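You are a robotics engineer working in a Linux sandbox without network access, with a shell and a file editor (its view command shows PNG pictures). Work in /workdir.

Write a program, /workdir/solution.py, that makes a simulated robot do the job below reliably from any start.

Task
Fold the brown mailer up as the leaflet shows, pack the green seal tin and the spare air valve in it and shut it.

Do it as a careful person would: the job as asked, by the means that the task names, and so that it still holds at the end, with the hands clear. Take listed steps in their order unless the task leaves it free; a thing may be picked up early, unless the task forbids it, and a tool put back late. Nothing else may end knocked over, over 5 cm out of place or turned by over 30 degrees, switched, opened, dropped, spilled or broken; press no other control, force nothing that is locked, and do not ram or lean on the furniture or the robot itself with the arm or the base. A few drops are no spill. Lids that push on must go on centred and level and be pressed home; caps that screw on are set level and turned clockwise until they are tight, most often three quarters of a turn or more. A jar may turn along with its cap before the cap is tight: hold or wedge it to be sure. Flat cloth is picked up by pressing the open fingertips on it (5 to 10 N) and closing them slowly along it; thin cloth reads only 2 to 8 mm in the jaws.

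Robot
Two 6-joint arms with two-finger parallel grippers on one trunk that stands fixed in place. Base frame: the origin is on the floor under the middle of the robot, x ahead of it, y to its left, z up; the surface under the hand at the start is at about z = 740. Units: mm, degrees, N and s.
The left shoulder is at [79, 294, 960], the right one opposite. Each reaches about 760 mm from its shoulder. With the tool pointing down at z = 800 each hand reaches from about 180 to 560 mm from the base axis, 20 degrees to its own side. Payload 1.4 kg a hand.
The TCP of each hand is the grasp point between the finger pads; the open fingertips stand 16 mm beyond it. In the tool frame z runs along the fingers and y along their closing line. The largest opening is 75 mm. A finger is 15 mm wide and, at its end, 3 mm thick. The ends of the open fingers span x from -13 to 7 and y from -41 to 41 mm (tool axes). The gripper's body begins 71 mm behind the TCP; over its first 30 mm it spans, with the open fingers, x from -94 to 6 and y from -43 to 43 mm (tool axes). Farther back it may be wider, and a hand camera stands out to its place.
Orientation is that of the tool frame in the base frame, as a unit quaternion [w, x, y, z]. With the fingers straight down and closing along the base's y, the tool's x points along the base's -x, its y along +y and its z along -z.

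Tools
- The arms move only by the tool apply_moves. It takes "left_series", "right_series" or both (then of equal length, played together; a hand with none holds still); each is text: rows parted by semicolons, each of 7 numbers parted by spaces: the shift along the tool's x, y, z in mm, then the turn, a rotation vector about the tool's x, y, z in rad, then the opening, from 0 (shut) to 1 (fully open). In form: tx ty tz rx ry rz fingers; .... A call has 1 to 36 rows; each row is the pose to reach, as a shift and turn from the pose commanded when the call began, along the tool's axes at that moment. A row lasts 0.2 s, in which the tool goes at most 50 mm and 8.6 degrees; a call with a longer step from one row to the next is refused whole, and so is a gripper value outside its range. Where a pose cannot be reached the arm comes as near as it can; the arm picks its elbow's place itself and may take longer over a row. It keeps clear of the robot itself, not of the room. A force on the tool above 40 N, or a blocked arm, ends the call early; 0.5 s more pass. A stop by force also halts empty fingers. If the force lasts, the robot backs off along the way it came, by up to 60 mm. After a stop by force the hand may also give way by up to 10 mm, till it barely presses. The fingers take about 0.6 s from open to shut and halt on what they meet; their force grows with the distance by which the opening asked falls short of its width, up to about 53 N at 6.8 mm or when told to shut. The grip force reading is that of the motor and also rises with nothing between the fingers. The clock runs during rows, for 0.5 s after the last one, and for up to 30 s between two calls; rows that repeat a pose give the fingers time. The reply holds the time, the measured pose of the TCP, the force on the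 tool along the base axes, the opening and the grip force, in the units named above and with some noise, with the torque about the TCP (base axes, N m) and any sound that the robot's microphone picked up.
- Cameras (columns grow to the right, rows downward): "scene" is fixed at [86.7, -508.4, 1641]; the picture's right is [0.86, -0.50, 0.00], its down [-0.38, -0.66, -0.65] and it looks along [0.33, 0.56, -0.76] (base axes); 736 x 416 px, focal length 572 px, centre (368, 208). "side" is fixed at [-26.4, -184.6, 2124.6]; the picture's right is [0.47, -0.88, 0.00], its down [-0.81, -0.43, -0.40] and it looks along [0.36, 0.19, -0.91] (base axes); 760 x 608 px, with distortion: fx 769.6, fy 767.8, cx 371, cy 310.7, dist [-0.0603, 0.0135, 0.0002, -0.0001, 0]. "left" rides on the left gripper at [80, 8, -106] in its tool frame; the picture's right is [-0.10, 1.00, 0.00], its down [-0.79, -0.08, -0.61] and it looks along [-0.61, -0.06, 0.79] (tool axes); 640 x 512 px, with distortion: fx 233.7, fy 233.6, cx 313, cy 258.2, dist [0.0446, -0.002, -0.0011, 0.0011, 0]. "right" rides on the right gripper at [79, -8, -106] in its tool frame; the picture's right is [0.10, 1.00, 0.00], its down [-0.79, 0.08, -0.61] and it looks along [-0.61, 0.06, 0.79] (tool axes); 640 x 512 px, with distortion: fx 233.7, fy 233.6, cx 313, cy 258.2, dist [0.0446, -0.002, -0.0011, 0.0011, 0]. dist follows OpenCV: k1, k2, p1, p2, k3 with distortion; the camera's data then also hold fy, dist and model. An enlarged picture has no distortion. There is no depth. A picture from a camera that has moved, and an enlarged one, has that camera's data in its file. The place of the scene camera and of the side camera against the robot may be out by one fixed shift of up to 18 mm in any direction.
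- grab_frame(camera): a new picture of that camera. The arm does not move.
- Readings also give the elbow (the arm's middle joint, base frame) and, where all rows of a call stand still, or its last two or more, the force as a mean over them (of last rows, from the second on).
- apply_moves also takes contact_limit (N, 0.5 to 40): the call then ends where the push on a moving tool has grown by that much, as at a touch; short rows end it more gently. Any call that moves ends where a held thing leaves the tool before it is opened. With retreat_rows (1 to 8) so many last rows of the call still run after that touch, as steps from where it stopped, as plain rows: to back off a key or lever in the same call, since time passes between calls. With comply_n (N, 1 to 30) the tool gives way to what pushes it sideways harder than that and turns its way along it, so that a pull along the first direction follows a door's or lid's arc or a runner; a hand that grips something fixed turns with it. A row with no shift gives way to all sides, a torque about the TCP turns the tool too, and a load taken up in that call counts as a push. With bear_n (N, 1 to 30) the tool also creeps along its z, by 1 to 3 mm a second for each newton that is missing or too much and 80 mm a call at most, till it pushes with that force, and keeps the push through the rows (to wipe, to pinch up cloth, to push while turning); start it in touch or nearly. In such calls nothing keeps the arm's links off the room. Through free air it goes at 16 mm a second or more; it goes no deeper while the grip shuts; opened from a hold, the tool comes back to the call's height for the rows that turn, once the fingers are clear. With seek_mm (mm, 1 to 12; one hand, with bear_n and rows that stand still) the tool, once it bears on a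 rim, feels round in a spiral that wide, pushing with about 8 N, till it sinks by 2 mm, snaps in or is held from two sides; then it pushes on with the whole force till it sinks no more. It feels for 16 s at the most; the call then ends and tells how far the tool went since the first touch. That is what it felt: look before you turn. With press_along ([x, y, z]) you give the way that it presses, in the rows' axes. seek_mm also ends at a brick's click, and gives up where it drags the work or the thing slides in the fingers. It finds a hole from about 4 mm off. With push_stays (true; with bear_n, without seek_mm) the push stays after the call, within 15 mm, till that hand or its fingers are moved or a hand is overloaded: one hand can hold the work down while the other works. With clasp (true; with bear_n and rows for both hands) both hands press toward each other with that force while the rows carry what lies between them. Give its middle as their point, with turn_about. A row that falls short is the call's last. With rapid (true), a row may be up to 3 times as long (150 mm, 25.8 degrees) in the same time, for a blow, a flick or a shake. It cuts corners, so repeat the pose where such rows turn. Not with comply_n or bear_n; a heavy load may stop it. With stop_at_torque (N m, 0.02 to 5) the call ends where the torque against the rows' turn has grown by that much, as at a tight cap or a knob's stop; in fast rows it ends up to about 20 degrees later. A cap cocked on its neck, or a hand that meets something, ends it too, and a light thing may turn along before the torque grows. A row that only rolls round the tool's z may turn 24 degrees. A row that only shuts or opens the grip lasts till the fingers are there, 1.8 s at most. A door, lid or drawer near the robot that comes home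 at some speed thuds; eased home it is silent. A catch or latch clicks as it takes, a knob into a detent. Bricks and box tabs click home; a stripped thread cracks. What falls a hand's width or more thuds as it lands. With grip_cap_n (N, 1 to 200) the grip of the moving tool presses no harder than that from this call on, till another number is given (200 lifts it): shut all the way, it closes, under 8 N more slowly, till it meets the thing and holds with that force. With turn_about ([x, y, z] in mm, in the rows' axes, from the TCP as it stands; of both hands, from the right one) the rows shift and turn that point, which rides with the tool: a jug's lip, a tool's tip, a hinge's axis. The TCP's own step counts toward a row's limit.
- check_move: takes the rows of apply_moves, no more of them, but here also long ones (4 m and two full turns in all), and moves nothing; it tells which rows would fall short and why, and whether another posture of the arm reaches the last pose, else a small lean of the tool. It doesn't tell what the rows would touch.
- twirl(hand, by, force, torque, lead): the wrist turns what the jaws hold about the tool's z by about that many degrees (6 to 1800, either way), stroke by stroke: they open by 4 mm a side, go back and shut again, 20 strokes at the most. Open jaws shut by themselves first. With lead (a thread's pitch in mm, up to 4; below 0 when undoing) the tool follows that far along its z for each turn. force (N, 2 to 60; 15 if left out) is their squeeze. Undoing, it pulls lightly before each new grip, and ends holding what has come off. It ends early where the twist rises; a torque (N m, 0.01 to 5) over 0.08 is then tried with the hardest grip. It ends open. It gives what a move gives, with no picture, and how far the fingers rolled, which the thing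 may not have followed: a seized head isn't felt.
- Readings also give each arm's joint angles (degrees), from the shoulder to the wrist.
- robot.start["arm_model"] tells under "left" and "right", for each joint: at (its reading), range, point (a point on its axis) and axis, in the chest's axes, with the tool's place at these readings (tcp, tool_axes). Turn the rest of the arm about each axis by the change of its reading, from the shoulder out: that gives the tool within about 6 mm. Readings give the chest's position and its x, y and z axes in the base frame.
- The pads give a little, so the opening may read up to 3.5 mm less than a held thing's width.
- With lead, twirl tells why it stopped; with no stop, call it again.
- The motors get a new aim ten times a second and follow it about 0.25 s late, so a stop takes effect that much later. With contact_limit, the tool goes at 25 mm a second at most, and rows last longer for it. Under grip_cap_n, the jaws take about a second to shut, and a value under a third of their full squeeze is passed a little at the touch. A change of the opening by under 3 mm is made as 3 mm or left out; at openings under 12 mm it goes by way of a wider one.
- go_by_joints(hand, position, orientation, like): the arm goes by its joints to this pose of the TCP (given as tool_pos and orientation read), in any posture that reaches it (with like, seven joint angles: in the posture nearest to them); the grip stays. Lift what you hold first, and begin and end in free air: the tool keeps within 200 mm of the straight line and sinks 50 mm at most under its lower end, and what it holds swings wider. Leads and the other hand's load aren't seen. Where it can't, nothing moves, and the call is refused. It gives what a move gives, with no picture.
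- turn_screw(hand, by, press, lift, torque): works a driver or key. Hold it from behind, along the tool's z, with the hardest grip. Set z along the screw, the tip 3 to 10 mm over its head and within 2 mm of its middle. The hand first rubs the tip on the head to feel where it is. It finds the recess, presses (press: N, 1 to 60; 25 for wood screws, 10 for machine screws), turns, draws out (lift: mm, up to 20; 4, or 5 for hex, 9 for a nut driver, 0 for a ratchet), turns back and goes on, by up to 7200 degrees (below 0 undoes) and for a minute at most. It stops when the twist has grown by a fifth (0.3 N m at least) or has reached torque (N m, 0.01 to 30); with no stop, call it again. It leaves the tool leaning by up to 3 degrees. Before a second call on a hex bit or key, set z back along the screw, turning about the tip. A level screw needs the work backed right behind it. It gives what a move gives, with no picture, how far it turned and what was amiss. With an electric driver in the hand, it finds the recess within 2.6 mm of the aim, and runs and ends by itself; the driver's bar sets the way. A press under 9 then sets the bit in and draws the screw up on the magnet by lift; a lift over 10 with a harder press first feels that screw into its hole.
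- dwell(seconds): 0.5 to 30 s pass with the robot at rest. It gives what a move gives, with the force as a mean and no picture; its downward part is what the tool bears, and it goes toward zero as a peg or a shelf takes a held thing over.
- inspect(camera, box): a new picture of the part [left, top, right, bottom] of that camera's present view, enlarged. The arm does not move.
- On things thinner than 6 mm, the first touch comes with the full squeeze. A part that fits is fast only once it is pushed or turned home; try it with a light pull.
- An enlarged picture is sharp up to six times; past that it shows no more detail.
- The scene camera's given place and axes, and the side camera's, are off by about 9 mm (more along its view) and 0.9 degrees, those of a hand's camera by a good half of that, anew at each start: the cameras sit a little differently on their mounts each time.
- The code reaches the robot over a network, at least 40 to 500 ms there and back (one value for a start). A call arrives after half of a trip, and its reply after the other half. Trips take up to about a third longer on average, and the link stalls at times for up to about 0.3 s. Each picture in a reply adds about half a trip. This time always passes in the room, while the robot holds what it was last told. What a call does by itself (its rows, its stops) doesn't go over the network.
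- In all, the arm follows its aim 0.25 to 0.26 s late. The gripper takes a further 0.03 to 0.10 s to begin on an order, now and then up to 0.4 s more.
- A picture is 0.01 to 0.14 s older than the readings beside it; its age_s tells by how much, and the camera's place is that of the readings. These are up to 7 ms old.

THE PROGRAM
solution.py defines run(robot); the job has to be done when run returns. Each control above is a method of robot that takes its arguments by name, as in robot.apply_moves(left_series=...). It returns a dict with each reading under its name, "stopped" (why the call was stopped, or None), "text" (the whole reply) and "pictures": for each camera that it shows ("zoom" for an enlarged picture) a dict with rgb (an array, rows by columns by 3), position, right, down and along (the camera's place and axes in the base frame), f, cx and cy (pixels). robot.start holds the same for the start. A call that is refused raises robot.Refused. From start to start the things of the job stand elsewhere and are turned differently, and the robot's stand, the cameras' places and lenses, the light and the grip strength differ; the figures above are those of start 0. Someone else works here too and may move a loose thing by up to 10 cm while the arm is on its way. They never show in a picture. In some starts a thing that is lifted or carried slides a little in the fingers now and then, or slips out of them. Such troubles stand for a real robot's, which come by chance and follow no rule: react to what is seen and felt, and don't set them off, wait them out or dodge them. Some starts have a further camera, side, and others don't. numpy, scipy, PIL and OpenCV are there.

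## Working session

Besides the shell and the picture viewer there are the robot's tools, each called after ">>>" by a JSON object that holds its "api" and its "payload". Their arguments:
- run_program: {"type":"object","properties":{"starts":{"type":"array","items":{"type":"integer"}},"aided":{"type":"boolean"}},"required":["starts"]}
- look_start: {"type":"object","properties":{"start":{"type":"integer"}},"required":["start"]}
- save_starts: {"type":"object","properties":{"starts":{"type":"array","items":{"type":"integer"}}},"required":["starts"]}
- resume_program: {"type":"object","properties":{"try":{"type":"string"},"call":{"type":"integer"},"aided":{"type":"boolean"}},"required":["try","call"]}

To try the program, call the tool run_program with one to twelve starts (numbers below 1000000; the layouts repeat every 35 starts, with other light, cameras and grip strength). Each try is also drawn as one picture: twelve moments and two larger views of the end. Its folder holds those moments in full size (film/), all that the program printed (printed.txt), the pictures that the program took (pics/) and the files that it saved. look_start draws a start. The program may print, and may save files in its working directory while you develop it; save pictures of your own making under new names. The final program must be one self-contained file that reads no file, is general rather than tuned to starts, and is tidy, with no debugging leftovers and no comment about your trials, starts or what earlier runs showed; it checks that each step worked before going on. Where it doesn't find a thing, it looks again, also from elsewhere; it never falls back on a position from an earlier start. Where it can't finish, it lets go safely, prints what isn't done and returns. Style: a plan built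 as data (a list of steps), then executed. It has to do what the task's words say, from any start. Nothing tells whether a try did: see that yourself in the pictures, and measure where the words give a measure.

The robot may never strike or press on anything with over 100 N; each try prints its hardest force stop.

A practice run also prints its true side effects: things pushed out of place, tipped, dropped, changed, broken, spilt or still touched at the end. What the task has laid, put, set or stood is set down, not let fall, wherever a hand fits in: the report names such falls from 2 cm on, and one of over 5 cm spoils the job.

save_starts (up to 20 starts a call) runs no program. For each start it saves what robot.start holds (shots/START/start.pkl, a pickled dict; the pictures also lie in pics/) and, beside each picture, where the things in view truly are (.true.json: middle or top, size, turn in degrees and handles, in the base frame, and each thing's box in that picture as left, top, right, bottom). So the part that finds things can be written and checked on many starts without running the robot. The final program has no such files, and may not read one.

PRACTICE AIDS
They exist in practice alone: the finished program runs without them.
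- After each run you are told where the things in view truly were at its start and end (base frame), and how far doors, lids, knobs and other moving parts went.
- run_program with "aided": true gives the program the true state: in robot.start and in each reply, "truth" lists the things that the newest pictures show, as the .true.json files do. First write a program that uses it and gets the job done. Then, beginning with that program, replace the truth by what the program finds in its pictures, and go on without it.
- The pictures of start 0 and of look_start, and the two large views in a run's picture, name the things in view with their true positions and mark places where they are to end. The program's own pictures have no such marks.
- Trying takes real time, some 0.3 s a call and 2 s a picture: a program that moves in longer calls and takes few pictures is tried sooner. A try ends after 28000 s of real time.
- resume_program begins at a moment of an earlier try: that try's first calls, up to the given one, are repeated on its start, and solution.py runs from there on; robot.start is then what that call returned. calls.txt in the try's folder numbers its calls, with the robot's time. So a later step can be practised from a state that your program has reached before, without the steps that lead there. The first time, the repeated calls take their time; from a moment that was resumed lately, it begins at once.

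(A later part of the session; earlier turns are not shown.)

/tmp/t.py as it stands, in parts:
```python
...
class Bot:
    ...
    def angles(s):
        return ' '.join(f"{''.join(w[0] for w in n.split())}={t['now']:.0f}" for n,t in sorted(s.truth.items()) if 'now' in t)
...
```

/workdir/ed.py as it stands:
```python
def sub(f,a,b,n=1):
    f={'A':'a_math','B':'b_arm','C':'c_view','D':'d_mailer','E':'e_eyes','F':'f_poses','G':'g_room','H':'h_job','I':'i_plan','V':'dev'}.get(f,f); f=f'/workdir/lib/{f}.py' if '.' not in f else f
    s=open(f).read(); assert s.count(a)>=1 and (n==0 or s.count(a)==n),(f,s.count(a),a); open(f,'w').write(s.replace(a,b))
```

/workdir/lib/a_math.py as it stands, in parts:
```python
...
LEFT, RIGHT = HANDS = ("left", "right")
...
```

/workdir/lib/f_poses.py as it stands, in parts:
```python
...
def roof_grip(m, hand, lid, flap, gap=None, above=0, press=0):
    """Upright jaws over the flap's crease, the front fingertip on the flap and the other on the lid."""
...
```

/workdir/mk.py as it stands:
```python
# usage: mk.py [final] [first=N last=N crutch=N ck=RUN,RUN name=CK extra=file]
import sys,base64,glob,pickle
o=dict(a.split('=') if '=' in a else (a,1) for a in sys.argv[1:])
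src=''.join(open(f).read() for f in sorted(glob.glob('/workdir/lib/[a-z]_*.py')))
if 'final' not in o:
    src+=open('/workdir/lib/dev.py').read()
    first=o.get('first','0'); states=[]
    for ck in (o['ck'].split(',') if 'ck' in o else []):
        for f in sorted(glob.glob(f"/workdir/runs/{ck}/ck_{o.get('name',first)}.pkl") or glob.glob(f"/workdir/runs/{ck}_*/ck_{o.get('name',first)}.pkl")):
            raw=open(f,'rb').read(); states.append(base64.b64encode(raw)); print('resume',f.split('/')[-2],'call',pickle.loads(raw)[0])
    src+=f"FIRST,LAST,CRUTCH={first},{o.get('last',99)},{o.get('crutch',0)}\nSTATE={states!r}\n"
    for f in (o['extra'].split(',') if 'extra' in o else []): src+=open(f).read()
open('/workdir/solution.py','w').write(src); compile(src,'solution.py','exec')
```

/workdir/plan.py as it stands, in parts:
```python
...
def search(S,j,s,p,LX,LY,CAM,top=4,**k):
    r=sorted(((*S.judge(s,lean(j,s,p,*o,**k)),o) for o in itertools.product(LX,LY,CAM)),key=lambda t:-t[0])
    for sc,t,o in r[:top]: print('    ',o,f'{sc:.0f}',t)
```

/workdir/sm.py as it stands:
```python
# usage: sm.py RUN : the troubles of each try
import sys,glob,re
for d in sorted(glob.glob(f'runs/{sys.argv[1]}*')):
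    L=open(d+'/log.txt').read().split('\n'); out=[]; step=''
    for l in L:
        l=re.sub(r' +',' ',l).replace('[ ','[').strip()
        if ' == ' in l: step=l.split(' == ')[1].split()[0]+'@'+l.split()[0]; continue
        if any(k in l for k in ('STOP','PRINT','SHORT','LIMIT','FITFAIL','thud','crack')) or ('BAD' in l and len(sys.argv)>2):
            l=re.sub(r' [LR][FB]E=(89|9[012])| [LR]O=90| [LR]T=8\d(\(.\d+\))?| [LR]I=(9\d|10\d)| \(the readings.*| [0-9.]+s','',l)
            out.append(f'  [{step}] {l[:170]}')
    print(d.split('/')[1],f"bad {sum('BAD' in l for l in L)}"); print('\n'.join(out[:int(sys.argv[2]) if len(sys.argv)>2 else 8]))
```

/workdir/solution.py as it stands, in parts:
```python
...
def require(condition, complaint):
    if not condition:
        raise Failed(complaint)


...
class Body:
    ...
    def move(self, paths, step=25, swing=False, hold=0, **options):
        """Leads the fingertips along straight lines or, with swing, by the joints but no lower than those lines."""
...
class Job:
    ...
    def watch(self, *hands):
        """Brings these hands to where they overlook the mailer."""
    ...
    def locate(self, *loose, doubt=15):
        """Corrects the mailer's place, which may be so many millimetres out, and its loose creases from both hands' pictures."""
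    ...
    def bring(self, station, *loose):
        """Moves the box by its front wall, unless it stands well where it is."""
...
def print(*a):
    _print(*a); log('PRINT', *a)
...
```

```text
truly, at the start (base frame, mm): brown mailer middle [399.0, 3.0, 741.0], turned -129.0 degrees; green seal tin middle [481.0, 292.0, 748.0], turned -169.0 degrees; brown mailer inside top [402.0, 0.0, 743.0], turned -129.0 degrees; spare air valve middle [271.0, -236.0, 749.0], turned 94.0 degrees; brown mailer right inner wall middle [280.0, -146.0, 741.0], turned to -0.0 degrees (shut 90.0, open 0.0); brown mailer right wall top middle [300.0, -120.0, 741.0], turned to -0.0 degrees (shut 90.0, open 0.0); brown mailer right outer wall middle [321.0, -94.0, 741.0], turned to -0.0 degrees (shut 90.0, open 0.0); brown mailer right back ear middle [391.0, -136.0, 741.0], turned to 0.0 degrees (shut 90.0, open 0.0); brown mailer right front ear middle [266.0, -35.0, 741.0], turned to -0.0 degrees (shut 90.0, open 0.0); brown mailer right lid wing middle [460.0, -181.0, 741.0], turned to 0.0 degrees (shut 90.0, open 0.0); brown mailer back wall middle [463.0, -49.0, 741.0], turned to -0.0 degrees (shut 90.0, open 0.0); brown mailer front wall middle [335.0, 54.0, 741.0], turned to 0.0 degrees (shut 90.0, open 0.0); brown mailer lid middle [526.0, -99.0, 741.0], turned to -0.0 degrees (shut 90.0, open 0.0); leaflet middle [646.0, 407.0, 873.0], turned -91.0 degrees; brown mailer tuck flap middle [586.0, -147.0, 741.0], turned to -0.0 degrees (shut 90.0, open 0.0); brown mailer left back ear middle [532.0, 40.0, 741.0], turned to 0.0 degrees (shut 90.0, open 0.0)
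truly, at the end (base frame, mm): brown mailer middle [455.0, -23.0, 741.0], turned -111.0 degrees; green seal tin middle [461.0, 2.0, 751.0], turned 160.0 degrees; brown mailer inside top [458.0, -25.0, 743.0], turned -111.0 degrees; spare air valve middle [436.0, -52.0, 752.0], turned 158.0 degrees; brown mailer right wall top middle [423.0, -108.0, 803.0], turned to 83.3 degrees (shut 90.0, open 0.0); brown mailer right front ear middle [395.0, -97.0, 771.0], turned to 89.5 degrees (shut 90.0, open 0.0); brown mailer right outer wall middle [422.0, -111.0, 772.0], turned to 89.6 degrees (shut 90.0, open 0.0); brown mailer right inner wall middle [424.0, -104.0, 774.0], turned to 95.9 degrees (shut 90.0, open 0.0); brown mailer right lid wing middle [427.0, -99.0, 778.0], turned to 94.1 degrees (shut 90.0, open 0.0); brown mailer right back ear middle [449.0, -118.0, 770.0], turned to 89.5 degrees (shut 90.0, open 0.0); brown mailer left front ear middle [459.0, 71.0, 771.0], turned to 89.5 degrees (shut 90.0, open 0.0); brown mailer left wall top middle [486.0, 61.0, 803.0], turned to 80.4 degrees (shut 90.0, open 0.0); brown mailer left outer wall middle [488.0, 64.0, 772.0], turned to 89.6 degrees (shut 90.0, open 0.0); brown mailer left inner wall middle [485.0, 57.0, 774.0], turned to 98.8 degrees (shut 90.0, open 0.0); brown mailer left lid wing middle [484.0, 51.0, 778.0], turned to 94.7 degrees (shut 90.0, open 0.0); brown mailer front wall middle [406.0, -5.0, 772.0], turned to 89.2 degrees (shut 90.0, open 0.0)
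truly, parts that move: brown mailer right inner wall turns from 90 (shut) to 0 (open) degrees: -0 at the start, -0.1 to 110.3 on the way, 95.9 at the end; brown mailer right wall top turns from 90 (shut) to 0 (open) degrees: -0 at the start, -0.1 to 98.3 on the way, 83.3 at the end; brown mailer right outer wall turns from 90 (shut) to 0 (open) degrees: -0 at the start, -1.7 to 90.4 on the way, 89.6 at the end; brown mailer right back ear turns from 90 (shut) to 0 (open) degrees: 0 at the start, -0.1 to 155 on the way, 89.5 at the end; brown mailer right front ear turns from 90 (shut) to 0 (open) degrees: -0 at the start, -19.5 to 164.8 on the way, 89.5 at the end; brown mailer right lid wing turns from 90 (shut) to 0 (open) degrees: 0 at the start, 0 to 161.2 on the way, 94.1 at the end; brown mailer back wall turns from 90 (shut) to 0 (open) degrees: -0 at the start, -0 to 136.7 on the way, 91.2 at the end; brown mailer front wall turns from 90 (shut) to 0 (open) degrees: 0 at the start, -3.5 to 145.1 on the way, 89.2 at the end
pack the tin: the tin is not in the jaws
DONE 860s

start 100: the program ran to its end; ended at 929 s after 515 calls; force stops 0; side effects: none; picture: runs/152_start100/film.png
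truly, at the start (base frame, mm): brown mailer middle [440.0, 57.0, 741.0], turned -81.0 degrees; green seal tin middle [500.0, 421.0, 748.0], turned -48.0 degrees; brown mailer inside top [444.0, 57.0, 743.0], turned -81.0 degrees; spare air valve middle [576.0, -81.0, 749.0], turned 7.0 degrees; brown mailer left inner wall middle [409.0, 245.0, 741.0], turned to -0.0 degrees (shut 90.0, open 0.0); brown mailer left wall top middle [415.0, 213.0, 741.0], turned to -0.0 degrees (shut 90.0, open 0.0); brown mailer right inner wall middle [470.0, -132.0, 741.0], turned to -0.0 degrees (shut 90.0, open 0.0); brown mailer left front ear middle [342.0, 155.0, 741.0], turned to -0.0 degrees (shut 90.0, open 0.0); brown mailer right front ear middle [378.0, -67.0, 741.0], turned to -0.0 degrees (shut 90.0, open 0.0); brown mailer right wall top middle [465.0, -99.0, 741.0], turned to -0.0 degrees (shut 90.0, open 0.0); brown mailer left outer wall middle [420.0, 179.0, 741.0], turned to -0.0 degrees (shut 90.0, open 0.0)
truly, at the end (base frame, mm): brown mailer middle [437.0, -30.0, 741.0], turned -113.0 degrees; green seal tin middle [447.0, -7.0, 751.0], turned -71.0 degrees; brown mailer inside top [441.0, -32.0, 743.0], turned -113.0 degrees; spare air valve middle [424.0, -67.0, 752.0], turned -25.0 degrees; brown mailer right wall top middle [401.0, -113.0, 803.0], turned to 84.0 degrees (shut 90.0, open 0.0); brown mailer right outer wall middle [400.0, -116.0, 772.0], turned to 89.6 degrees (shut 90.0, open 0.0); brown mailer right front ear middle [374.0, -101.0, 771.0], turned to 89.4 degrees (shut 90.0, open 0.0); brown mailer right inner wall middle [403.0, -110.0, 774.0], turned to 95.3 degrees (shut 90.0, open 0.0); brown mailer right lid wing middle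 [406.0, -104.0, 778.0], turned to 94.5 degrees (shut 90.0, open 0.0); brown mailer right back ear middle [427.0, -124.0, 770.0], turned to 89.5 degrees (shut 90.0, open 0.0); brown mailer left front ear middle [446.0, 64.0, 771.0], turned to 89.5 degrees (shut 90.0, open 0.0); brown mailer left wall top middle [473.0, 53.0, 803.0], turned to 80.0 degrees (shut 90.0, open 0.0); brown mailer left outer wall middle [474.0, 56.0, 772.0], turned to 89.6 degrees (shut 90.0, open 0.0); brown mailer left inner wall middle [471.0, 49.0, 774.0], turned to 99.2 degrees (shut 90.0, open 0.0); brown mailer left lid wing middle [470.0, 43.0, 778.0], turned to 95.3 degrees (shut 90.0, open 0.0); brown mailer front wall middle [389.0, -10.0, 772.0], turned to 89.2 degrees (shut 90.0, open 0.0)
truly, parts that move: brown mailer left inner wall turns from 90 (shut) to 0 (open) degrees: -0 at the start, -0 to 111.5 on the way, 99.2 at the end; brown mailer left wall top turns from 90 (shut) to 0 (open) degrees: -0 at the start, -0 to 98.7 on the way, 80 at the end; brown mailer right inner wall turns from 90 (shut) to 0 (open) degrees: -0 at the start, -0.1 to 111.3 on the way, 95.3 at the end; brown mailer left front ear turns from 90 (shut) to 0 (open) degrees: -0 at the start, -19.8 to 165 on the way, 89.5 at the end; brown mailer right front ear turns from 90 (shut) to 0 (open) degrees: -0 at the start, -19.8 to 164.7 on the way, 89.4 at the end; brown mailer right wall top turns from 90 (shut) to 0 (open) degrees: -0 at the start, -0 to 98.4 on the way, 84 at the end; brown mailer left outer wall turns from 90 (shut) to 0 (open) degrees: -0 at the start, -1.4 to 90.4 on the way, 89.6 at the end; brown mailer front wall turns from 90 (shut) to 0 (open) degrees: 0 at the start, -2.9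 to 145.2 on the way, 89.2 at the end
DONE 928s

start 70: the program ran to its end; ended at 757 s after 482 calls; force stops 0; side effects: none; picture: runs/152_start70/film.png
truly, at the start (base frame, mm): brown mailer middle [430.0, 29.0, 741.0], turned -123.0 degrees; green seal tin middle [399.0, 383.0, 748.0], turned 162.0 degrees; brown mailer inside top [433.0, 27.0, 743.0], turned -123.0 degrees; spare air valve middle [585.0, -223.0, 749.0], turned 81.0 degrees; brown mailer front wall middle [361.0, 74.0, 741.0], turned to 0.0 degrees (shut 90.0, open 0.0); brown mailer left front ear middle [423.0, 168.0, 741.0], turned to -0.0 degrees (shut 90.0, open 0.0); brown mailer right front ear middle [301.0, -21.0, 741.0], turned to -0.0 degrees (shut 90.0, open 0.0); brown mailer left outer wall middle [497.0, 133.0, 741.0], turned to -0.0 degrees (shut 90.0, open 0.0); brown mailer left wall top middle [515.0, 162.0, 741.0], turned to -0.0 degrees (shut 90.0, open 0.0); brown mailer right outer wall middle [362.0, -75.0, 741.0], turned to -0.0 degrees (shut 90.0, open 0.0); brown mailer left inner wall middle [533.0, 190.0, 741.0], turned to -0.0 degrees (shut 90.0, open 0.0); brown mailer right wall top middle [344.0, -103.0, 741.0], turned to -0.0 degrees (shut 90.0, open 0.0); brown mailer back wall middle [499.0, -15.0, 741.0], turned to -0.0 degrees (shut 90.0, open 0.0); brown mailer right inner wall middle [326.0, -131.0, 741.0], turned to -0.0 degrees (shut 90.0, open 0.0); brown mailer left back ear middle [558.0, 80.0, 741.0], turned to 0.0 degrees (shut 90.0, open 0.0); brown mailer right back ear middle [436.0, -109.0, 741.0], turned to 0.0 degrees (shut 90.0, open 0.0)
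truly, at the end (base frame, mm): brown mailer middle [438.0, -12.0, 741.0], turned -109.0 degrees; green seal tin middle [446.0, 12.0, 751.0], turned 142.0 degrees; brown mailer inside top [442.0, -14.0, 743.0], turned -109.0 degrees; spare air valve middle [427.0, -44.0, 752.0], turned -19.0 degrees; brown mailer right wall top middle [408.0, -97.0, 803.0], turned to 82.2 degrees (shut 90.0, open 0.0); brown mailer right front ear middle [381.0, -87.0, 771.0], turned to 89.4 degrees (shut 90.0, open 0.0); brown mailer right outer wall middle [407.0, -100.0, 772.0], turned to 89.6 degrees (shut 90.0, open 0.0); brown mailer right inner wall middle [409.0, -94.0, 774.0], turned to 97.0 degrees (shut 90.0, open 0.0); brown mailer right lid wing middle [413.0, -89.0, 778.0], turned to 93.8 degrees (shut 90.0, open 0.0); brown mailer right back ear middle [435.0, -107.0, 770.0], turned to 89.5 degrees (shut 90.0, open 0.0); brown mailer left front ear middle [441.0, 82.0, 771.0], turned to 89.5 degrees (shut 90.0, open 0.0); brown mailer left wall top middle [468.0, 73.0, 803.0], turned to 82.3 degrees (shut 90.0, open 0.0); brown mailer left outer wall middle [469.0, 76.0, 772.0], turned to 89.6 degrees (shut 90.0, open 0.0); brown mailer left inner wall middle [467.0, 69.0, 774.0], turned to 97.0 degrees (shut 90.0, open 0.0); brown mailer left lid wing middle [466.0, 63.0, 778.0], turned to 95.3 degrees (shut 90.0, open 0.0); brown mailer front wall middle [389.0, 5.0, 772.0], turned to 89.2 degrees (shut 90.0, open 0.0)
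truly, parts that move: brown mailer front wall turns from 90 (shut) to 0 (open) degrees: 0 at the start, -4.6 to 144.6 on the way, 89.2 at the end; brown mailer left front ear turns from 90 (shut) to 0 (open) degrees: -0 at the start, -18.2 to 165.1 on the way, 89.5 at the end; brown mailer right front ear turns from 90 (shut) to 0 (open) degrees: -0 at the start, -18.2 to 164.8 on the way, 89.4 at the end; brown mailer left outer wall turns from 90 (shut) to 0 (open) degrees: -0 at the start, -1.4 to 90.4 on the way, 89.6 at the end; brown mailer left wall top turns from 90 (shut) to 0 (open) degrees: -0 at the start, -0 to 99.3 on the way, 82.3 at the end; brown mailer right outer wall turns from 90 (shut) to 0 (open) degrees: -0 at the start, -1.9 to 90.4 on the way, 89.6 at the end; brown mailer left inner wall turns from 90 (shut) to 0 (open) degrees: -0 at the start, -0 to 111 on the way, 97 at the end; brown mailer right wall top turns from 90 (shut) to 0 (open) degrees: -0 at the start, -0.1 to 97.5 on the way, 82.2 at the end
DONE 756s

start 71: the program ran to its end; ended at 899 s after 541 calls; force stops 0; side effects: none; picture: runs/152_start71/film.png
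truly, at the start (base frame, mm): brown mailer middle [463.0, 10.0, 741.0], turned -89.0 degrees; green seal tin middle [416.0, 336.0, 748.0], turned -95.0 degrees; brown mailer inside top [467.0, 10.0, 743.0], turned -89.0 degrees; spare air valve middle [572.0, -295.0, 749.0], turned 50.0 degrees; brown mailer left front ear middle [381.0, 121.0, 741.0], turned to -0.0 degrees (shut 90.0, open 0.0); brown mailer front wall middle [381.0, 9.0, 741.0], turned to 0.0 degrees (shut 90.0, open 0.0); brown mailer left outer wall middle [461.0, 134.0, 741.0], turned to -0.0 degrees (shut 90.0, open 0.0); brown mailer left wall top middle [461.0, 168.0, 741.0], turned to -0.0 degrees (shut 90.0, open 0.0); brown mailer left inner wall middle [461.0, 201.0, 741.0], turned to -0.0 degrees (shut 90.0, open 0.0); brown mailer right front ear middle [383.0, -104.0, 741.0], turned to -0.0 degrees (shut 90.0, open 0.0); brown mailer left back ear middle [542.0, 123.0, 741.0], turned to 0.0 degrees (shut 90.0, open 0.0); brown mailer back wall middle [545.0, 11.0, 741.0], turned to -0.0 degrees (shut 90.0, open 0.0); brown mailer right outer wall middle [464.0, -114.0, 741.0], turned to -0.0 degrees (shut 90.0, open 0.0); brown mailer right wall top middle [464.0, -148.0, 741.0], turned to -0.0 degrees (shut 90.0, open 0.0); brown mailer left lid wing middle [624.0, 116.0, 741.0], turned to 0.0 degrees (shut 90.0, open 0.0); brown mailer right back ear middle [544.0, -102.0, 741.0], turned to 0.0 degrees (shut 90.0, open 0.0)
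truly, at the end (base frame, mm): brown mailer middle [448.0, -13.0, 741.0], turned -110.0 degrees; green seal tin middle [457.0, 12.0, 751.0], turned -115.0 degrees; brown mailer inside top [452.0, -15.0, 743.0], turned -110.0 degrees; spare air valve middle [437.0, -46.0, 752.0], turned -20.0 degrees; brown mailer right wall top middle [417.0, -98.0, 803.0], turned to 84.6 degrees (shut 90.0, open 0.0); brown mailer right outer wall middle [416.0, -101.0, 772.0], turned to 89.6 degrees (shut 90.0, open 0.0); brown mailer right front ear middle [390.0, -88.0, 771.0], turned to 89.4 degrees (shut 90.0, open 0.0); brown mailer right inner wall middle [419.0, -94.0, 773.0], turned to 94.7 degrees (shut 90.0, open 0.0); brown mailer right lid wing middle [422.0, -89.0, 778.0], turned to 95.2 degrees (shut 90.0, open 0.0); brown mailer right back ear middle [444.0, -108.0, 770.0], turned to 89.5 degrees (shut 90.0, open 0.0); brown mailer left front ear middle [452.0, 81.0, 771.0], turned to 89.5 degrees (shut 90.0, open 0.0); brown mailer left wall top middle [480.0, 71.0, 803.0], turned to 80.2 degrees (shut 90.0, open 0.0); brown mailer left outer wall middle [481.0, 74.0, 772.0], turned to 89.6 degrees (shut 90.0, open 0.0); brown mailer left inner wall middle [478.0, 68.0, 774.0], turned to 99.0 degrees (shut 90.0, open 0.0); brown mailer left lid wing middle [477.0, 61.0, 778.0], turned to 95.1 degrees (shut 90.0, open 0.0); brown mailer front wall middle [400.0, 5.0, 772.0], turned to 89.2 degrees (shut 90.0, open 0.0)
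truly, parts that move: brown mailer left front ear turns from 90 (shut) to 0 (open) degrees: -0 at the start, -20.4 to 166.9 on the way, 89.5 at the end; brown mailer front wall turns from 90 (shut) to 0 (open) degrees: 0 at the start, -3.5 to 145.4 on the way, 89.2 at the end; brown mailer left outer wall turns from 90 (shut) to 0 (open) degrees: -0 at the start, -1.4 to 90.5 on the way, 89.6 at the end; brown mailer left wall top turns from 90 (shut) to 0 (open) degrees: -0 at the start, -0 to 99 on the way, 80.2 at the end; brown mailer left inner wall turns from 90 (shut) to 0 (open) degrees: -0 at the start, -0 to 111.3 on the way, 99 at the end; brown mailer right front ear turns from 90 (shut) to 0 (open) degrees: -0 at the start, -20.4 to 165.3 on the way, 89.4 at the end; brown mailer left back ear turns from 90 (shut) to 0 (open) degrees: 0 at the start, -0.2 to 155.4 on the way, 89.5 at the end; brown mailer back wall turns from 90 (shut) to 0 (open) degrees: -0 at the start, -0 to 136.5 on the way, 91.2 at the end
DONE 898s

start 72: the program ran to its end; ended at 887 s after 521 calls; force stops 0; side effects: none; picture: runs/152_start72/film.png
truly, at the start (base frame, mm): brown mailer middle [374.0, 7.0, 741.0], turned -99.0 degrees; green seal tin middle [331.0, 299.0, 748.0], turned -179.0 degrees; brown mailer inside top [378.0, 6.0, 743.0], turned -99.0 degrees; spare air valve middle [314.0, -303.0, 749.0], turned 92.0 degrees; brown mailer left front ear middle [313.0, 131.0, 741.0], turned to -0.0 degrees (shut 90.0, open 0.0); brown mailer left outer wall middle [394.0, 129.0, 741.0], turned to -0.0 degrees (shut 90.0, open 0.0); brown mailer front wall middle [293.0, 20.0, 741.0], turned to 0.0 degrees (shut 90.0, open 0.0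); brown mailer left wall top middle [400.0, 162.0, 741.0], turned to -0.0 degrees (shut 90.0, open 0.0); brown mailer left inner wall middle [405.0, 195.0, 741.0], turned to -0.0 degrees (shut 90.0, open 0.0); brown mailer left back ear middle [472.0, 105.0, 741.0], turned to 0.0 degrees (shut 90.0, open 0.0); brown mailer right wall top middle [349.0, -149.0, 741.0], turned to -0.0 degrees (shut 90.0, open 0.0); brown mailer right outer wall middle [354.0, -116.0, 741.0], turned to -0.0 degrees (shut 90.0, open 0.0); brown mailer right front ear middle [276.0, -91.0, 741.0], turned to -0.0 degrees (shut 90.0, open 0.0); brown mailer right inner wall middle [343.0, -182.0, 741.0], turned to -0.0 degrees (shut 90.0, open 0.0); brown mailer back wall middle [455.0, -7.0, 741.0], turned to -0.0 degrees (shut 90.0, open 0.0); brown mailer right back ear middle [435.0, -117.0, 741.0], turned to 0.0 degrees (shut 90.0, open 0.0)
truly, at the end (base frame, mm): brown mailer middle [449.0, -19.0, 741.0], turned -111.0 degrees; green seal tin middle [458.0, 4.0, 751.0], turned -169.0 degrees; brown mailer inside top [452.0, -21.0, 743.0], turned -111.0 degrees; spare air valve middle [429.0, -50.0, 752.0], turned 156.0 degrees; brown mailer right wall top middle [416.0, -103.0, 803.0], turned to 81.8 degrees (shut 90.0, open 0.0); brown mailer right outer wall middle [415.0, -107.0, 772.0], turned to 89.6 degrees (shut 90.0, open 0.0); brown mailer right front ear middle [388.0, -93.0, 771.0], turned to 89.5 degrees (shut 90.0, open 0.0); brown mailer right inner wall middle [417.0, -100.0, 774.0], turned to 97.5 degrees (shut 90.0, open 0.0); brown mailer right lid wing middle [421.0, -95.0, 778.0], turned to 94.7 degrees (shut 90.0, open 0.0); brown mailer right back ear middle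 [442.0, -114.0, 770.0], turned to 89.5 degrees (shut 90.0, open 0.0); brown mailer left wall top middle [481.0, 65.0, 803.0], turned to 79.5 degrees (shut 90.0, open 0.0); brown mailer left outer wall middle [483.0, 68.0, 772.0], turned to 89.6 degrees (shut 90.0, open 0.0); brown mailer left inner wall middle [480.0, 61.0, 774.0], turned to 99.7 degrees (shut 90.0, open 0.0); brown mailer left lid wing middle [479.0, 55.0, 778.0], turned to 95.0 degrees (shut 90.0, open 0.0); brown mailer front wall middle [400.0, -1.0, 772.0], turned to 89.2 degrees (shut 90.0, open 0.0); brown mailer tuck flap middle [403.0, -2.0, 771.0], turned to 88.1 degrees (shut 90.0, open 0.0)
truly, parts that move: brown mailer left front ear turns from 90 (shut) to 0 (open) degrees: -0 at the start, -22.2 to 166.3 on the way, 89.5 at the end; brown mailer left outer wall turns from 90 (shut) to 0 (open) degrees: -0 at the start, -1.5 to 90.5 on the way, 89.6 at the end; brown mailer front wall turns from 90 (shut) to 0 (open) degrees: 0 at the start, -2.4 to 146.1 on the way, 89.2 at the end; brown mailer left wall top turns from 90 (shut) to 0 (open) degrees: -0 at the start, -0 to 99.1 on the way, 79.5 at the end; brown mailer left inner wall turns from 90 (shut) to 0 (open) degrees: -0 at the start, -0 to 110.4 on the way, 99.7 at the end; brown mailer left back ear turns from 90 (shut) to 0 (open) degrees: 0 at the start, -0.2 to 158.9 on the way, 89.5 at the end; brown mailer right wall top turns from 90 (shut) to 0 (open) degrees: -0 at the start, -0.1 to 98.7 on the way, 81.8 at the end; brown mailer right outer wall turns from 90 (shut) to 0 (open) degrees: -0 at the start, -1.6 to 90.4 on the way, 89.6 at the end
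DONE 887s

start 73: the program ran to its end; ended at 769 s after 501 calls; force stops 0; side effects: none; picture: runs/152_start73/film.png
truly, at the start (base frame, mm): brown mailer middle [447.0, -25.0, 741.0], turned -82.0 degrees; green seal tin middle [506.0, 349.0, 748.0], turned 11.0 degrees; brown mailer inside top [451.0, -25.0, 743.0], turned -82.0 degrees; spare air valve middle [420.0, -317.0, 749.0], turned 23.0 degrees; brown mailer left front ear middle [352.0, 75.0, 741.0], turned to -0.0 degrees (shut 90.0, open 0.0); brown mailer right front ear middle [383.0, -148.0, 741.0], turned to -0.0 degrees (shut 90.0, open 0.0); brown mailer left wall top middle [425.0, 131.0, 741.0], turned to -0.0 degrees (shut 90.0, open 0.0); brown mailer left outer wall middle [430.0, 98.0, 741.0], turned to -0.0 degrees (shut 90.0, open 0.0); brown mailer left inner wall middle [421.0, 164.0, 741.0], turned to -0.0 degrees (shut 90.0, open 0.0); brown mailer front wall middle [366.0, -37.0, 741.0], turned to 0.0 degrees (shut 90.0, open 0.0); brown mailer right outer wall middle [465.0, -148.0, 741.0], turned to -0.0 degrees (shut 90.0, open 0.0); brown mailer right wall top middle [469.0, -182.0, 741.0], turned to -0.0 degrees (shut 90.0, open 0.0); brown mailer right inner wall middle [474.0, -214.0, 741.0], turned to -0.0 degrees (shut 90.0, open 0.0); brown mailer left back ear middle [511.0, 97.0, 741.0], turned to 0.0 degrees (shut 90.0, open 0.0); brown mailer right back ear middle [543.0, -125.0, 741.0], turned to 0.0 degrees (shut 90.0, open 0.0); brown mailer back wall middle [529.0, -14.0, 741.0], turned to -0.0 degrees (shut 90.0, open 0.0)
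truly, at the end (base frame, mm): brown mailer middle [440.0, -2.0, 741.0], turned -110.0 degrees; green seal tin middle [448.0, 22.0, 751.0], turned -10.0 degrees; brown mailer inside top [443.0, -3.0, 743.0], turned -110.0 degrees; spare air valve middle [432.0, -36.0, 752.0], turned -21.0 degrees; brown mailer right wall top middle [409.0, -87.0, 803.0], turned to 82.3 degrees (shut 90.0, open 0.0); brown mailer right outer wall middle [408.0, -90.0, 772.0], turned to 89.6 degrees (shut 90.0, open 0.0); brown mailer right front ear middle [381.0, -77.0, 771.0], turned to 89.5 degrees (shut 90.0, open 0.0); brown mailer right inner wall middle [410.0, -83.0, 774.0], turned to 96.9 degrees (shut 90.0, open 0.0); brown mailer right lid wing middle [414.0, -78.0, 778.0], turned to 95.3 degrees (shut 90.0, open 0.0); brown mailer right back ear middle [436.0, -96.0, 770.0], turned to 89.5 degrees (shut 90.0, open 0.0); brown mailer left front ear middle [443.0, 93.0, 771.0], turned to 89.5 degrees (shut 90.0, open 0.0); brown mailer left wall top middle [470.0, 83.0, 803.0], turned to 79.5 degrees (shut 90.0, open 0.0); brown mailer left outer wall middle [471.0, 86.0, 772.0], turned to 89.6 degrees (shut 90.0, open 0.0); brown mailer left inner wall middle [469.0, 79.0, 774.0], turned to 99.7 degrees (shut 90.0, open 0.0); brown mailer left lid wing middle [468.0, 73.0, 778.0], turned to 95.2 degrees (shut 90.0, open 0.0); brown mailer front wall middle [391.0, 16.0, 772.0], turned to 89.2 degrees (shut 90.0, open 0.0)
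truly, parts that move: brown mailer left front ear turns from 90 (shut) to 0 (open) degrees: -0 at the start, -19.8 to 165.8 on the way, 89.5 at the end; brown mailer right front ear turns from 90 (shut) to 0 (open) degrees: -0 at the start, -19.8 to 165.7 on the way, 89.5 at the end; brown mailer left wall top turns from 90 (shut) to 0 (open) degrees: -0 at the start, -0 to 99 on the way, 79.5 at the end; brown mailer left outer wall turns from 90 (shut) to 0 (open) degrees: -0 at the start, -0.8 to 90.4 on the way, 89.6 at the end; brown mailer left inner wall turns from 90 (shut) to 0 (open) degrees: -0 at the start, -0 to 110.8 on the way, 99.7 at the end; brown mailer front wall turns from 90 (shut) to 0 (open) degrees: 0 at the start, -2.9 to 145.2 on the way, 89.2 at the end; brown mailer right outer wall turns from 90 (shut) to 0 (open) degrees: -0 at the start, -1.5 to 90.4 on the way, 89.6 at the end; brown mailer right wall top turns from 90 (shut) to 0 (open) degrees: -0 at the start, -0.1 to 97.7 on the way, 82.3 at the end
DONE 768s
```

```bash
cd /workdir; python3 sm.py 152 | grep -v tightness | cut -c1-170
```

```text
152_start100 bad 8
  [11@292] 312 578 STOP set_side:1694 stopped in row 3 (left hand): the held thing left the tool; the commanded pose is now the measured one
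  [19@506] 515 928 PRINT DONE
152_start70 bad 10
  [19@473] 482 756 PRINT DONE
152_start71 bad 10
  [9@287] 303 526 STOP set_side:1694 stopped in row 3 (right hand): the held thing left the tool; the commanded pose is now the measured one
  [19@532] 541 898 PRINT DONE
152_start72 bad 12
  [10@276] 277 499 STOP stroke_side:1735 stopped in row 3 (right hand): the held thing left the tool; the commanded pose is now the measured one
  [12@313] 314 558 STOP stroke_side:1735 stopped in row 3 (left hand): the held thing left the tool; the commanded pose is now the measured one
  [19@512] 521 887 PRINT DONE
152_start73 bad 6
  [19@492] 501 768 PRINT DONE
152_start80 bad 8
  [19@511] 520 800 PRINT DONE
152_start88 bad 17
  [18@488] 498 883 STOP tuck_flap:1842 stopped in row 3 (right hand): the held thing left the tool; the commanded pose is now the measured one
  [18@488] 516 910 PRINT tuck the flap in: the flap is not behind the front wall
  [18@488] 536 939 LIMIT tuck_flap:1846 right joint 3 [9.5 84.4 13.6 60.5 22.8 -41.7]
  [18@488] 538 955 LIMIT tuck_flap:1842 right joint 3 [9.5 84.4 13.6 60.5 22.8 -41.7]
  [18@488] 541 957 PRINT tuck the flap in: the mailer does not look as it should
  [18@488] 544 964 LIMIT let_go:1249 right joint 3 [10.5 82.7 13.8 54.2 33.1 -41.7]
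  [18@488] 545 966 LIMIT let_go:1250 right joint 3 [10.5 82.7 13.8 54.2 33.1 -41.7]
  [18@488] 550 973 LIMIT tuck_flap:1835 right joint 3 [14.6 69. 13.6 83.5 27.9 -58.9]
152_start89 bad 10
  [2@65] 82 140 PRINT make room: the tin: the tin is not in the jaws
  [19@552] 561 987 PRINT DONE
152_start92 bad 8
  [19@580] 589 966 PRINT DONE
152_start93 bad 10
  [10@321] 322 524 STOP stroke_side:1735 stopped in row 3 (right hand): the held thing left the tool; the commanded pose is now the measured one
  [19@560] 569 895 PRINT DONE
152_start95 bad 2
  [19@516] 525 811 PRINT DONE
152_start98 bad 12
  [11@317] 335 541 STOP set_side:1694 stopped in row 3 (left hand): the held thing left the tool; the commanded pose is now the measured one
  [14@388] 409 641 PRINT pack the tin: the tin is not in the jaws
  [18@527] 539 834 STOP tuck_flap:1842 stopped in row 2 (right hand): the held thing left the tool; the commanded pose is now the measured one
  [19@550] 559 860 PRINT DONE
```

```bash
cd /workdir; sed -n '/== 17/,$p' runs/152_start88/log.txt | grep -v LIMIT | cut -c1-150; for s in 80 98; do echo $s; sed -n '/== 18/,/== 19/p' runs/152_start$s/log.txt | cut -c1-130; done; grep -n "left the tool" -B12 -A12 lib/b_arm.py | head -70
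```

```text
 450  815 == 17 fold the tuck flap
 452  815  loc bring:1170 [410   5 -87] lid=-0 flap=-0 mis 0.01 
 454  815  loc hold_front:1192 [410   5 -87] back=90 mis 0.01 
 464  830  loc hold_front:1202 [404   5 -87]  mis 0.02 
 468  834  loc carry:1165 [ 436  -22 -110]  mis 0.04 
 474  841  loc bring:1176 [ 440  -23 -111] lid=-1 flap=2 mis 0.03 
 488  866  loc fold_flap:1825 [ 442  -20 -110] lid=0 flap=45 mis 0.04 
 488  866 == 18 tuck the flap in
 490  866  loc tuck_flap:1833 [ 442  -19 -110] lid=1 flap=44 mis 0.04 
 496  878  loc tuck_flap:1843 [ 452  -21 -110] lid=32 flap=102 mis 0.03 
 498  883    STOP tuck_flap:1842 stopped in row 3 (right hand): the held thing left the tool; the commanded pose is now the measured one
 501  884  loc tuck_flap:1843 [ 462  -23 -111] lid=51 flap=99 mis 0.03 
 505  889  loc tuck_flap:1843 [ 478  -29 -111] lid=76 flap=59 mis 0.02 
 509  896  loc tuck_flap:1843 [ 530  -29 -114] lid=88 flap=118 mis 0.05 
 516  910  loc tuck_flap:1858 [ 517  -20 -124] lid=53 flap=47 mis 0.03 
 516  910 PRINT tuck the flap in: the flap is not behind the front wall
 526  922  loc tuck_flap:1833 [ 516  -20 -124] lid=53 flap=48 mis 0.02 
 532  932  loc tuck_flap:1843 [ 528  -28 -124] lid=76 flap=53 mis 0.03 
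 536  939  loc tuck_flap:1843 [ 581  -38 -122] lid=83 flap=118 mis 0.09 BAD
 536  939  loc tuck_flap:1843 [ 582  -39 -122] lid=86 flap=49 mis 0.05 
 541  957  loc tuck_flap:1843 [ 640  -37 -116] lid=78 flap=38 mis 0.42 BAD
 541  957  loc tuck_flap:1843 [ 671 -108  -87] lid=78 flap=87 mis 0.33 BAD
 541  957 PRINT tuck the flap in: the mailer does not look as it should
 550  973  loc tuck_flap:1833 [ 680 -104 -100] lid=54 flap=47 mis 0.10 BAD
 550  973  loc tuck_flap:1833 [ 684 -108 -100] lid=53 flap=25 mis 0.03 
 560  993  loc tuck_flap:1843 [ 694 -110  -93] lid=87 flap=83 mis 0.10 BAD
 560  993  loc tuck_flap:1843 [ 693 -110  -92] lid=69 flap=82 mis 0.04 
 564 1004  loc tuck_flap:1843 [ 701 -107  -90] lid=62 flap=119 mis 0.06 
 570 1019  loc tuck_flap:1858 [702 -92 -90] lid=45 flap=55 mis 0.06 
 570 1019 PRINT tuck the flap in: the flap is not behind the front wall
 576 1029 PRINT NOT DONE 18 tuck the flap in
80
 494  762 == 18 tuck the flap in
 496  762  loc tuck_flap:1833 [ 443  -22 -110] lid=1 flap=45 mis 0.02 
 505  776  loc tuck_flap:1843 [ 449  -22 -109] lid=26 flap=113 mis 0.03 
 511  786  loc tuck_flap:1858 [ 440  -21 -111] lid=86 flap=88 mis 0.00 
 511  786 == 19 press the lid home
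98
 527  818 == 18 tuck the flap in
 529  818  loc tuck_flap:1833 [ 443  -21 -110] lid=1 flap=44 mis 0.02 
 537  830  loc tuck_flap:1843 [ 454  -22 -110] lid=29 flap=99 mis 0.02 
 539  834    STOP tuck_flap:1842 stopped in row 2 (right hand): the held thing left the tool; the commanded pose is now the measur
 543  835  loc tuck_flap:1843 [ 460  -20 -110] lid=39 flap=116 mis 0.03 
 550  846  loc tuck_flap:1858 [ 458  -20 -110] lid=87 flap=88 mis 0.00 
 550  846 == 19 press the lid home
```

```bash
cd /workdir; cat > x/e.py <<'EOF'
T=('tuck_flap',); TH=(RIGHT,); TNM=('lid','flap'); CAM='left'; SPLIT=True
EOF
cat > /tmp/e.py <<'EOF'
from ed import sub
sub('H', '''roof_grip(m, hand, max(lid, row[0]), *row[1:], press=4)
                          for row in ((2, 68, 46), (4, 88, 48), (8, 105, 44), (14, 120))]''', '''roof_grip(m, hand, max(lid, row[0]), *row[1:], press=4)
                          for row in ((0, 68, 46), (0, 88, 48), (1, 105, 44), (4, 122))]''')
sub('H', 'm.angles.update(lid=24, flap=115)', 'm.angles.update(lid=14, flap=115)')
EOF
python3 -c "exec(open('/tmp/e.py').read())"; python3 mk.py first=18 last=19 ck=152_start88 extra=x/t.py,x/e.py; for f in runs/142*/log.txt runs/152*/log.txt; do echo -n "${f:5:12} "; grep "loc tuck_flap" $f | head -3 | sed -E 's/.*tuck_flap:[0-9]+ \[ *([0-9]+).*(lid=[^ ]+ flap=[^ ]+|flap=[^ ]+ lid=[^ ]+).*/\1 \2 |/' | tr '\n' ' ' | cut -c1-130; echo; done | grep lid
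```

```text
resume 152_start88 call 488
142_start21/  507  841  loc tuck_flap:1769 [ 448  -10 -109] err [-2 -2  0] RW=95 LW=92 flap=44(-1)  mis 0.01  454 lid=27(+0) flap=109(+1) | 454
142_start26/  468  835  loc tuck_flap:1769 [ 448  -22 -110] err [-2  0 -1] RW=95 flap=44(+1)  mis 0.04  448 lid=17(-1) flap=121(-0) |  481  862
142_start29/  521  847  loc tuck_flap:1769 [ 454  -14 -108] err [-1 -1  0] flap=44(+0)  mis 0.03  456 flap=116(-0) lid=25(+0) |  537  873  loc 
142_start30/  513  904  loc tuck_flap:1769 [ 445  -29 -111] err [ 2  1 -1] LW=95 flap=44(-1)  mis 0.01  448 lid=24(+1) flap=111(+1) |  526  934
142_start31/  565  925  loc tuck_flap:1769 [ 448  -14 -108] err [-1  0  0] flap=44(+0)  mis 0.02  453 lid=26(+1) flap=108(+1) | 453 lid=33(-3) 
142_start34/  487  735  loc tuck_flap:1769 [ 445   -5 -108] err [-1 -6  0] RW=95 LW=95 flap=44(-0)  mis 0.01  444 lid=14(-1) flap=124(+0) |  50
152_start100 442 lid=1 flap=44 | 444 lid=20 flap=122 | 435 lid=87 flap=90 | 
152_start70/ 446 lid=1 flap=43 | 450 lid=26 flap=110 | 449 lid=30 flap=122 | 
152_start71/ 449 lid=2 flap=44 | 447 lid=13 flap=129 | 446 lid=87 flap=88 | 
152_start72/ 443 lid=1 flap=44 | 448 lid=26 flap=111 | 443 lid=86 flap=90 | 
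152_start73/ 448 lid=4 flap=41 | 444 lid=9 flap=42 | 441 lid=8 flap=137 | 
152_start80/ 443 lid=1 flap=45 | 449 lid=26 flap=113 | 440 lid=86 flap=88 | 
152_start88/ 442 lid=1 flap=44 | 452 lid=32 flap=102 | 462 lid=51 flap=99 | 
152_start89/ 440 lid=0 flap=45 | 443 lid=25 flap=116 | 438 lid=87 flap=90 | 
152_start92/ 448 lid=2 flap=43 | 447 lid=13 flap=127 | 441 lid=86 flap=90 | 
152_start93/ 446 lid=1 flap=44 | 445 lid=14 flap=123 | 444 lid=87 flap=89 | 
152_start95/ 445 lid=2 flap=44 | 444 lid=16 flap=123 | 442 lid=86 flap=89 | 
152_start98/ 443 lid=1 flap=44 | 454 lid=29 flap=99 | 460 lid=39 flap=116 | 
```

>>> {"api": "resume_program", "payload": {"try": "152_start88", "call": 488, "aided": true}}

```text
start 88: the program ran to its end; ended at 908 s after 42 calls; force stops 0; side effects: none; picture: runs/153_start88/film.png
truly, at the start (base frame, mm): brown mailer middle [490.0, -124.0, 741.0], turned 119.0 degrees; green seal tin middle [311.0, 140.0, 748.0], turned -163.0 degrees; brown mailer inside top [486.0, -126.0, 743.0], turned 119.0 degrees; spare air valve middle [452.0, -477.0, 749.0], turned -10.0 degrees; brown mailer right lid wing middle [297.0, -111.0, 741.0], turned to 0.0 degrees (shut 90.0, open 0.0); brown mailer right back ear middle [365.0, -64.0, 741.0], turned to 0.0 degrees (shut 90.0, open 0.0); brown mailer right inner wall middle [398.0, 43.0, 741.0], turned to -0.0 degrees (shut 90.0, open 0.0); brown mailer right wall top middle [414.0, 14.0, 741.0], turned to -0.0 degrees (shut 90.0, open 0.0); brown mailer tuck flap middle [280.0, -239.0, 741.0], turned to -0.0 degrees (shut 90.0, open 0.0); brown mailer right outer wall middle [430.0, -16.0, 741.0], turned to -0.0 degrees (shut 90.0, open 0.0); brown mailer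 lid middle [347.0, -202.0, 741.0], turned to -0.0 degrees (shut 90.0, open 0.0); brown mailer left lid wing middle [397.0, -294.0, 741.0], turned to 0.0 degrees (shut 90.0, open 0.0); brown mailer back wall middle [418.0, -164.0, 741.0], turned to -0.0 degrees (shut 90.0, open 0.0); brown mailer left back ear middle [473.0, -262.0, 741.0], turned to 0.0 degrees (shut 90.0, open 0.0); brown mailer right front ear middle [506.0, 13.0, 741.0], turned to -0.0 degrees (shut 90.0, open 0.0); brown mailer left outer wall middle [549.0, -233.0, 741.0], turned to -0.0 degrees (shut 90.0, open 0.0)
truly, at the end (base frame, mm): brown mailer middle [440.0, -15.0, 741.0], turned -109.0 degrees; green seal tin middle [449.0, 11.0, 751.0], turned -152.0 degrees; brown mailer inside top [443.0, -16.0, 743.0], turned -109.0 degrees; brown mailer right wall top middle [410.0, -100.0, 803.0], turned to 86.3 degrees (shut 90.0, open 0.0); brown mailer right outer wall middle [409.0, -103.0, 772.0], turned to 89.6 degrees (shut 90.0, open 0.0); brown mailer right front ear middle [382.0, -90.0, 771.0], turned to 89.4 degrees (shut 90.0, open 0.0); brown mailer right inner wall middle [411.0, -96.0, 773.0], turned to 93.0 degrees (shut 90.0, open 0.0); brown mailer right lid wing middle [414.0, -91.0, 778.0], turned to 94.4 degrees (shut 90.0, open 0.0); brown mailer right back ear middle [437.0, -109.0, 770.0], turned to 89.5 degrees (shut 90.0, open 0.0); brown mailer left front ear middle [442.0, 80.0, 771.0], turned to 89.5 degrees (shut 90.0, open 0.0); brown mailer left wall top middle [469.0, 71.0, 803.0], turned to 81.1 degrees (shut 90.0, open 0.0); brown mailer left outer wall middle [470.0, 74.0, 772.0], turned to 89.6 degrees (shut 90.0, open 0.0); brown mailer left inner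 wall middle [468.0, 67.0, 774.0], turned to 98.2 degrees (shut 90.0, open 0.0); brown mailer front wall middle [391.0, 3.0, 772.0], turned to 89.2 degrees (shut 90.0, open 0.0); brown mailer lid middle [440.0, -15.0, 800.0], turned to 91.4 degrees (shut 90.0, open 0.0); brown mailer tuck flap middle [393.0, 2.0, 771.0], turned to 88.2 degrees (shut 90.0, open 0.0)
truly, parts that move: brown mailer right lid wing turns from 90 (shut) to 0 (open) degrees: 0 at the start, 0 to 160.9 on the way, 94.4 at the end; brown mailer right back ear turns from 90 (shut) to 0 (open) degrees: 0 at the start, -0.1 to 156.6 on the way, 89.5 at the end; brown mailer right inner wall turns from 90 (shut) to 0 (open) degrees: -0 at the start, -0 to 108.8 on the way, 93 at the end; brown mailer right wall top turns from 90 (shut) to 0 (open) degrees: -0 at the start, -0.1 to 98.6 on the way, 86.3 at the end; brown mailer tuck flap turns from 90 (shut) to 0 (open) degrees: -0 at the start, -0.5 to 125.2 on the way, 88.2 at the end; brown mailer right outer wall turns from 90 (shut) to 0 (open) degrees: -0 at the start, -1.3 to 90.4 on the way, 89.6 at the end; brown mailer lid turns from 90 (shut) to 0 (open) degrees: -0 at the start, -1.1 to 91.4 on the way, 91.4 at the end; brown mailer left lid wing turns from 90 (shut) to 0 (open) degrees: 0 at the start, 0 to 158.5 on the way, 92.9 at the end
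DONE 907s
```

```bash
cd /workdir; cut -c1-140 runs/153*/log.txt | head -32
```

```text
 488  867 == 18 tuck the flap in
 490  867  loc tuck_flap:1833 [ 440  -17 -109] err [0 0 0] flap=43(+1)  mis 0.04 
 492  872 1835 r[  3  67 210] lag[-2  2  2] F[ 7 -6 -3] g44 lid=1 flap=43 d [0 0] 0 
 494  874 1836 r[  5  50 193] lag[ 0  0 -1] F[-8  9  2] g44 lid=1 flap=43 d [0 0] 0 
 496  876 1838.0 r[  7  38 174] lag[ 2 -1 -4] F[-5  7  4] g47 lid=8 flap=59 d [0 0] 0 
 498  878 1838.1 r[  7  32 162] lag[ 2 -5 -3] F[-4  5  6] g47 lid=11 flap=79 d [0 0] 0 
 500  879 1838.2 r[  7  29 151] lag[ 2 -6 -2] F[-4  4  7] g44 lid=13 flap=100 d [0 0] 0 
 502  881 1838.3 r[  7  24 139] lag[ 2 -6 -2] F[-3  3  6] g35 lid=10 flap=119 d [0 0] 0 
 504  883 1842 r[  6  25 139] lag[ 1 -5 -2] F[ 3 -3  3] g31 lid=9 flap=123 d [0 0] 0 
 506  883  loc tuck_flap:1843 [ 440  -17 -109] err [2 1 0] flap=123(-0) lid=9(-0) front=89  mis 0.04 
 508  886 1851.0 r[  6   9 130] lag[ 0 -1 -1] F[-4  4  3] g31 lid=21 flap=125 d [ 1 -1] -0 
 510  888 1851.1 r[  7  -3 120] lag[ 0 -1 -2] F[-5  3  2] g31 lid=33 flap=125 d [ 1 -1] -0 
 512  890 1851.2 r[  8 -15 105] lag[ 2 -3 -5] F[ 0 -1  5] g31 lid=47 flap=123 d [ 2 -2] -0 
 514  892 1851.3 r[  9 -25  86] lag[ 3 -5 -9] F[-1 -1  5] g32 lid=62 flap=119 d [ 2 -2] -0 
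 516  894 1851.4 r[ 11 -30  76] lag[ 3 -2 -4] F[ 0 -2  7] g31 lid=71 flap=117 d [1 1] -1 
 518  896 1853.0 r[  3 -21  94] lag[-5  3  5] F[-1  2 -2] g31 lid=70 flap=104 d [-3  4] -1 
 520  898 1853.1 r[  4 -17  84] lag[-4  5  1] F[ 5 -2  3] g34 lid=74 flap=102 d [-2  1] -1 
 522  900 1853.2 r[  5 -20  73] lag[-2  3 -2] F[0 1 4] g44 lid=83 flap=96 d [-2 -1] -0 
 524  902 1853.3 r[  6 -22  60] lag[ 0  0 -4] F[ 2  0 12] g47 lid=91 flap=88 d [-1 -2] -0 
 526  904 1855 r[  2 -20 127] lag[-4  3  3] F[ 0  0 -4] g47 lid=91 flap=88 d [-1 -2] -0 
 528  907 1857 r[191 -29 146] lag[-1  1 -4] F[-2  3  0] g75 lid=91 flap=88 d [-1 -2] -0 
 530  907  loc tuck_flap:1858 [ 440  -15 -109] err [0 1 0] front=89  mis 0.02 
 530  907 PRINT DONE 907s
```

```bash
cd /workdir; cat > /tmp/e.py <<'EOF'
from ed import sub
sub('H', '''        """Wedges lid and flap in the jaws, and swings them down till the flap is behind the front wall."""
''', '''        """Wedges lid and flap in the jaws, and swings them down till the flap is behind the front wall.

        The lid is kept upright while the flap is bent: pressed on while it leans, it shoves the box away.
        """
''')
sub('H', '''        self.watch(*HANDS)
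        self.locate("lid", "flap")
        lid, flap = m.angles["lid"], m.angles["flap"]
''', '''        self.bring("flap", "lid", "flap")
        lid, flap = m.angles["lid"], m.angles["flap"]
''')
sub('H', '''            self.move({hand: roof_grip(m, hand, m.angles["lid"], 122, press=5)}, step=4)
            m.angles.update(lid=m.angles["lid"] + 8, flap=118)
''', '''            require(m.angles["lid"] < lid + 42, "the lid gives way before the flap is bent")
            self.move({hand: roof_grip(m, hand, max(lid, m.angles["lid"] - 12), 124, press=5)}, step=4)
            m.angles["flap"] = 116
''')
EOF
python3 -c "exec(open('/tmp/e.py').read())"; python3 mk.py final; python3 - <<'EOF'
import re,ast
s=open('/workdir/solution.py').read()
t=ast.parse(s)
names=[n.name for n in ast.walk(t) if isinstance(n,(ast.FunctionDef,ast.ClassDef))]+[x.id for n in t.body if isinstance(n,ast.Assign) for tt in n.targets for x in ast.walk(tt) if isinstance(x,ast.Name)]
print('unused',[n for n in set(names) if len(re.findall(r'\b'+n+r'\b',s))<2])
L=s.split('\n')
print('long',[(i+1,len(l)) for i,l in enumerate(L) if len(l)>135])
print([l.strip()[:110] for l in L if '#' in l and not l.startswith('# ---')])
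print([l.strip() for l in L if re.search(r'\bprint\(|open\(|import ',l)])
print('\n'.join(L[:22]))
EOF
```

```text
unused ['run']
long [(937, 140), (941, 268), (942, 142), (951, 142), (952, 145), (957, 142), (964, 156), (1003, 143), (1296, 139), (1321, 138), (1438, 152), (1462, 137), (1572, 143)]
['# Joint offsets (degrees), give of shoulder, elbow and wrist under weight, tool offset (mm).', '# Its frame: origin on the table under the middle of the base, x to its right, y toward the lid.', '# Those that take a hand are written for the right one and mirrored for the left.', "# Name -> (the place wished for, the least distance from the table's edge, the mailer's shape, the hands' fart", '# Each starts with free hands or with the hold that the step before has left, and raises Failed if its check f', "# Rows of the flap's angle, the fingers' outward lean, their opening and, if given, their push.", '# ---- looking', '# ---- holding the mailer', '# ---- the loose things', '# ---- folding']
['from contextlib import suppress', 'from dataclasses import dataclass', 'import cv2', 'import numpy as np', 'from scipy.ndimage import map_coordinates', 'from scipy.optimize import least_squares', 'from scipy.spatial.transform import Rotation', 'print(f"{step.name}: {trouble}")', 'print(f"letting go: {trouble}")', 'print("Not done:", "; ".join(rest.name for rest in PLAN[number:]))', 'print("The mailer is folded, packed and shut.")']
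"""Folds a flat mailer into a box with two arms, packs a tin and a valve in it and shuts it."""
from contextlib import suppress
from dataclasses import dataclass

import cv2
import numpy as np
from scipy.ndimage import map_coordinates
from scipy.optimize import least_squares
from scipy.spatial.transform import Rotation

LEFT, RIGHT = HANDS = ("left", "right")
SIDE = {LEFT: -1, RIGHT: 1}
OTHER = {LEFT: RIGHT, RIGHT: LEFT}
TIN, VALVE = "tin", "valve"
SIZE = {TIN: np.array([53.0, 53.0]), VALVE: np.array([31.0, 68.0])}
TABLE = 740.0
UP = np.array([0.0, 0.0, 1.0])


class Failed(Exception):
    """A step has not had its effect."""
```

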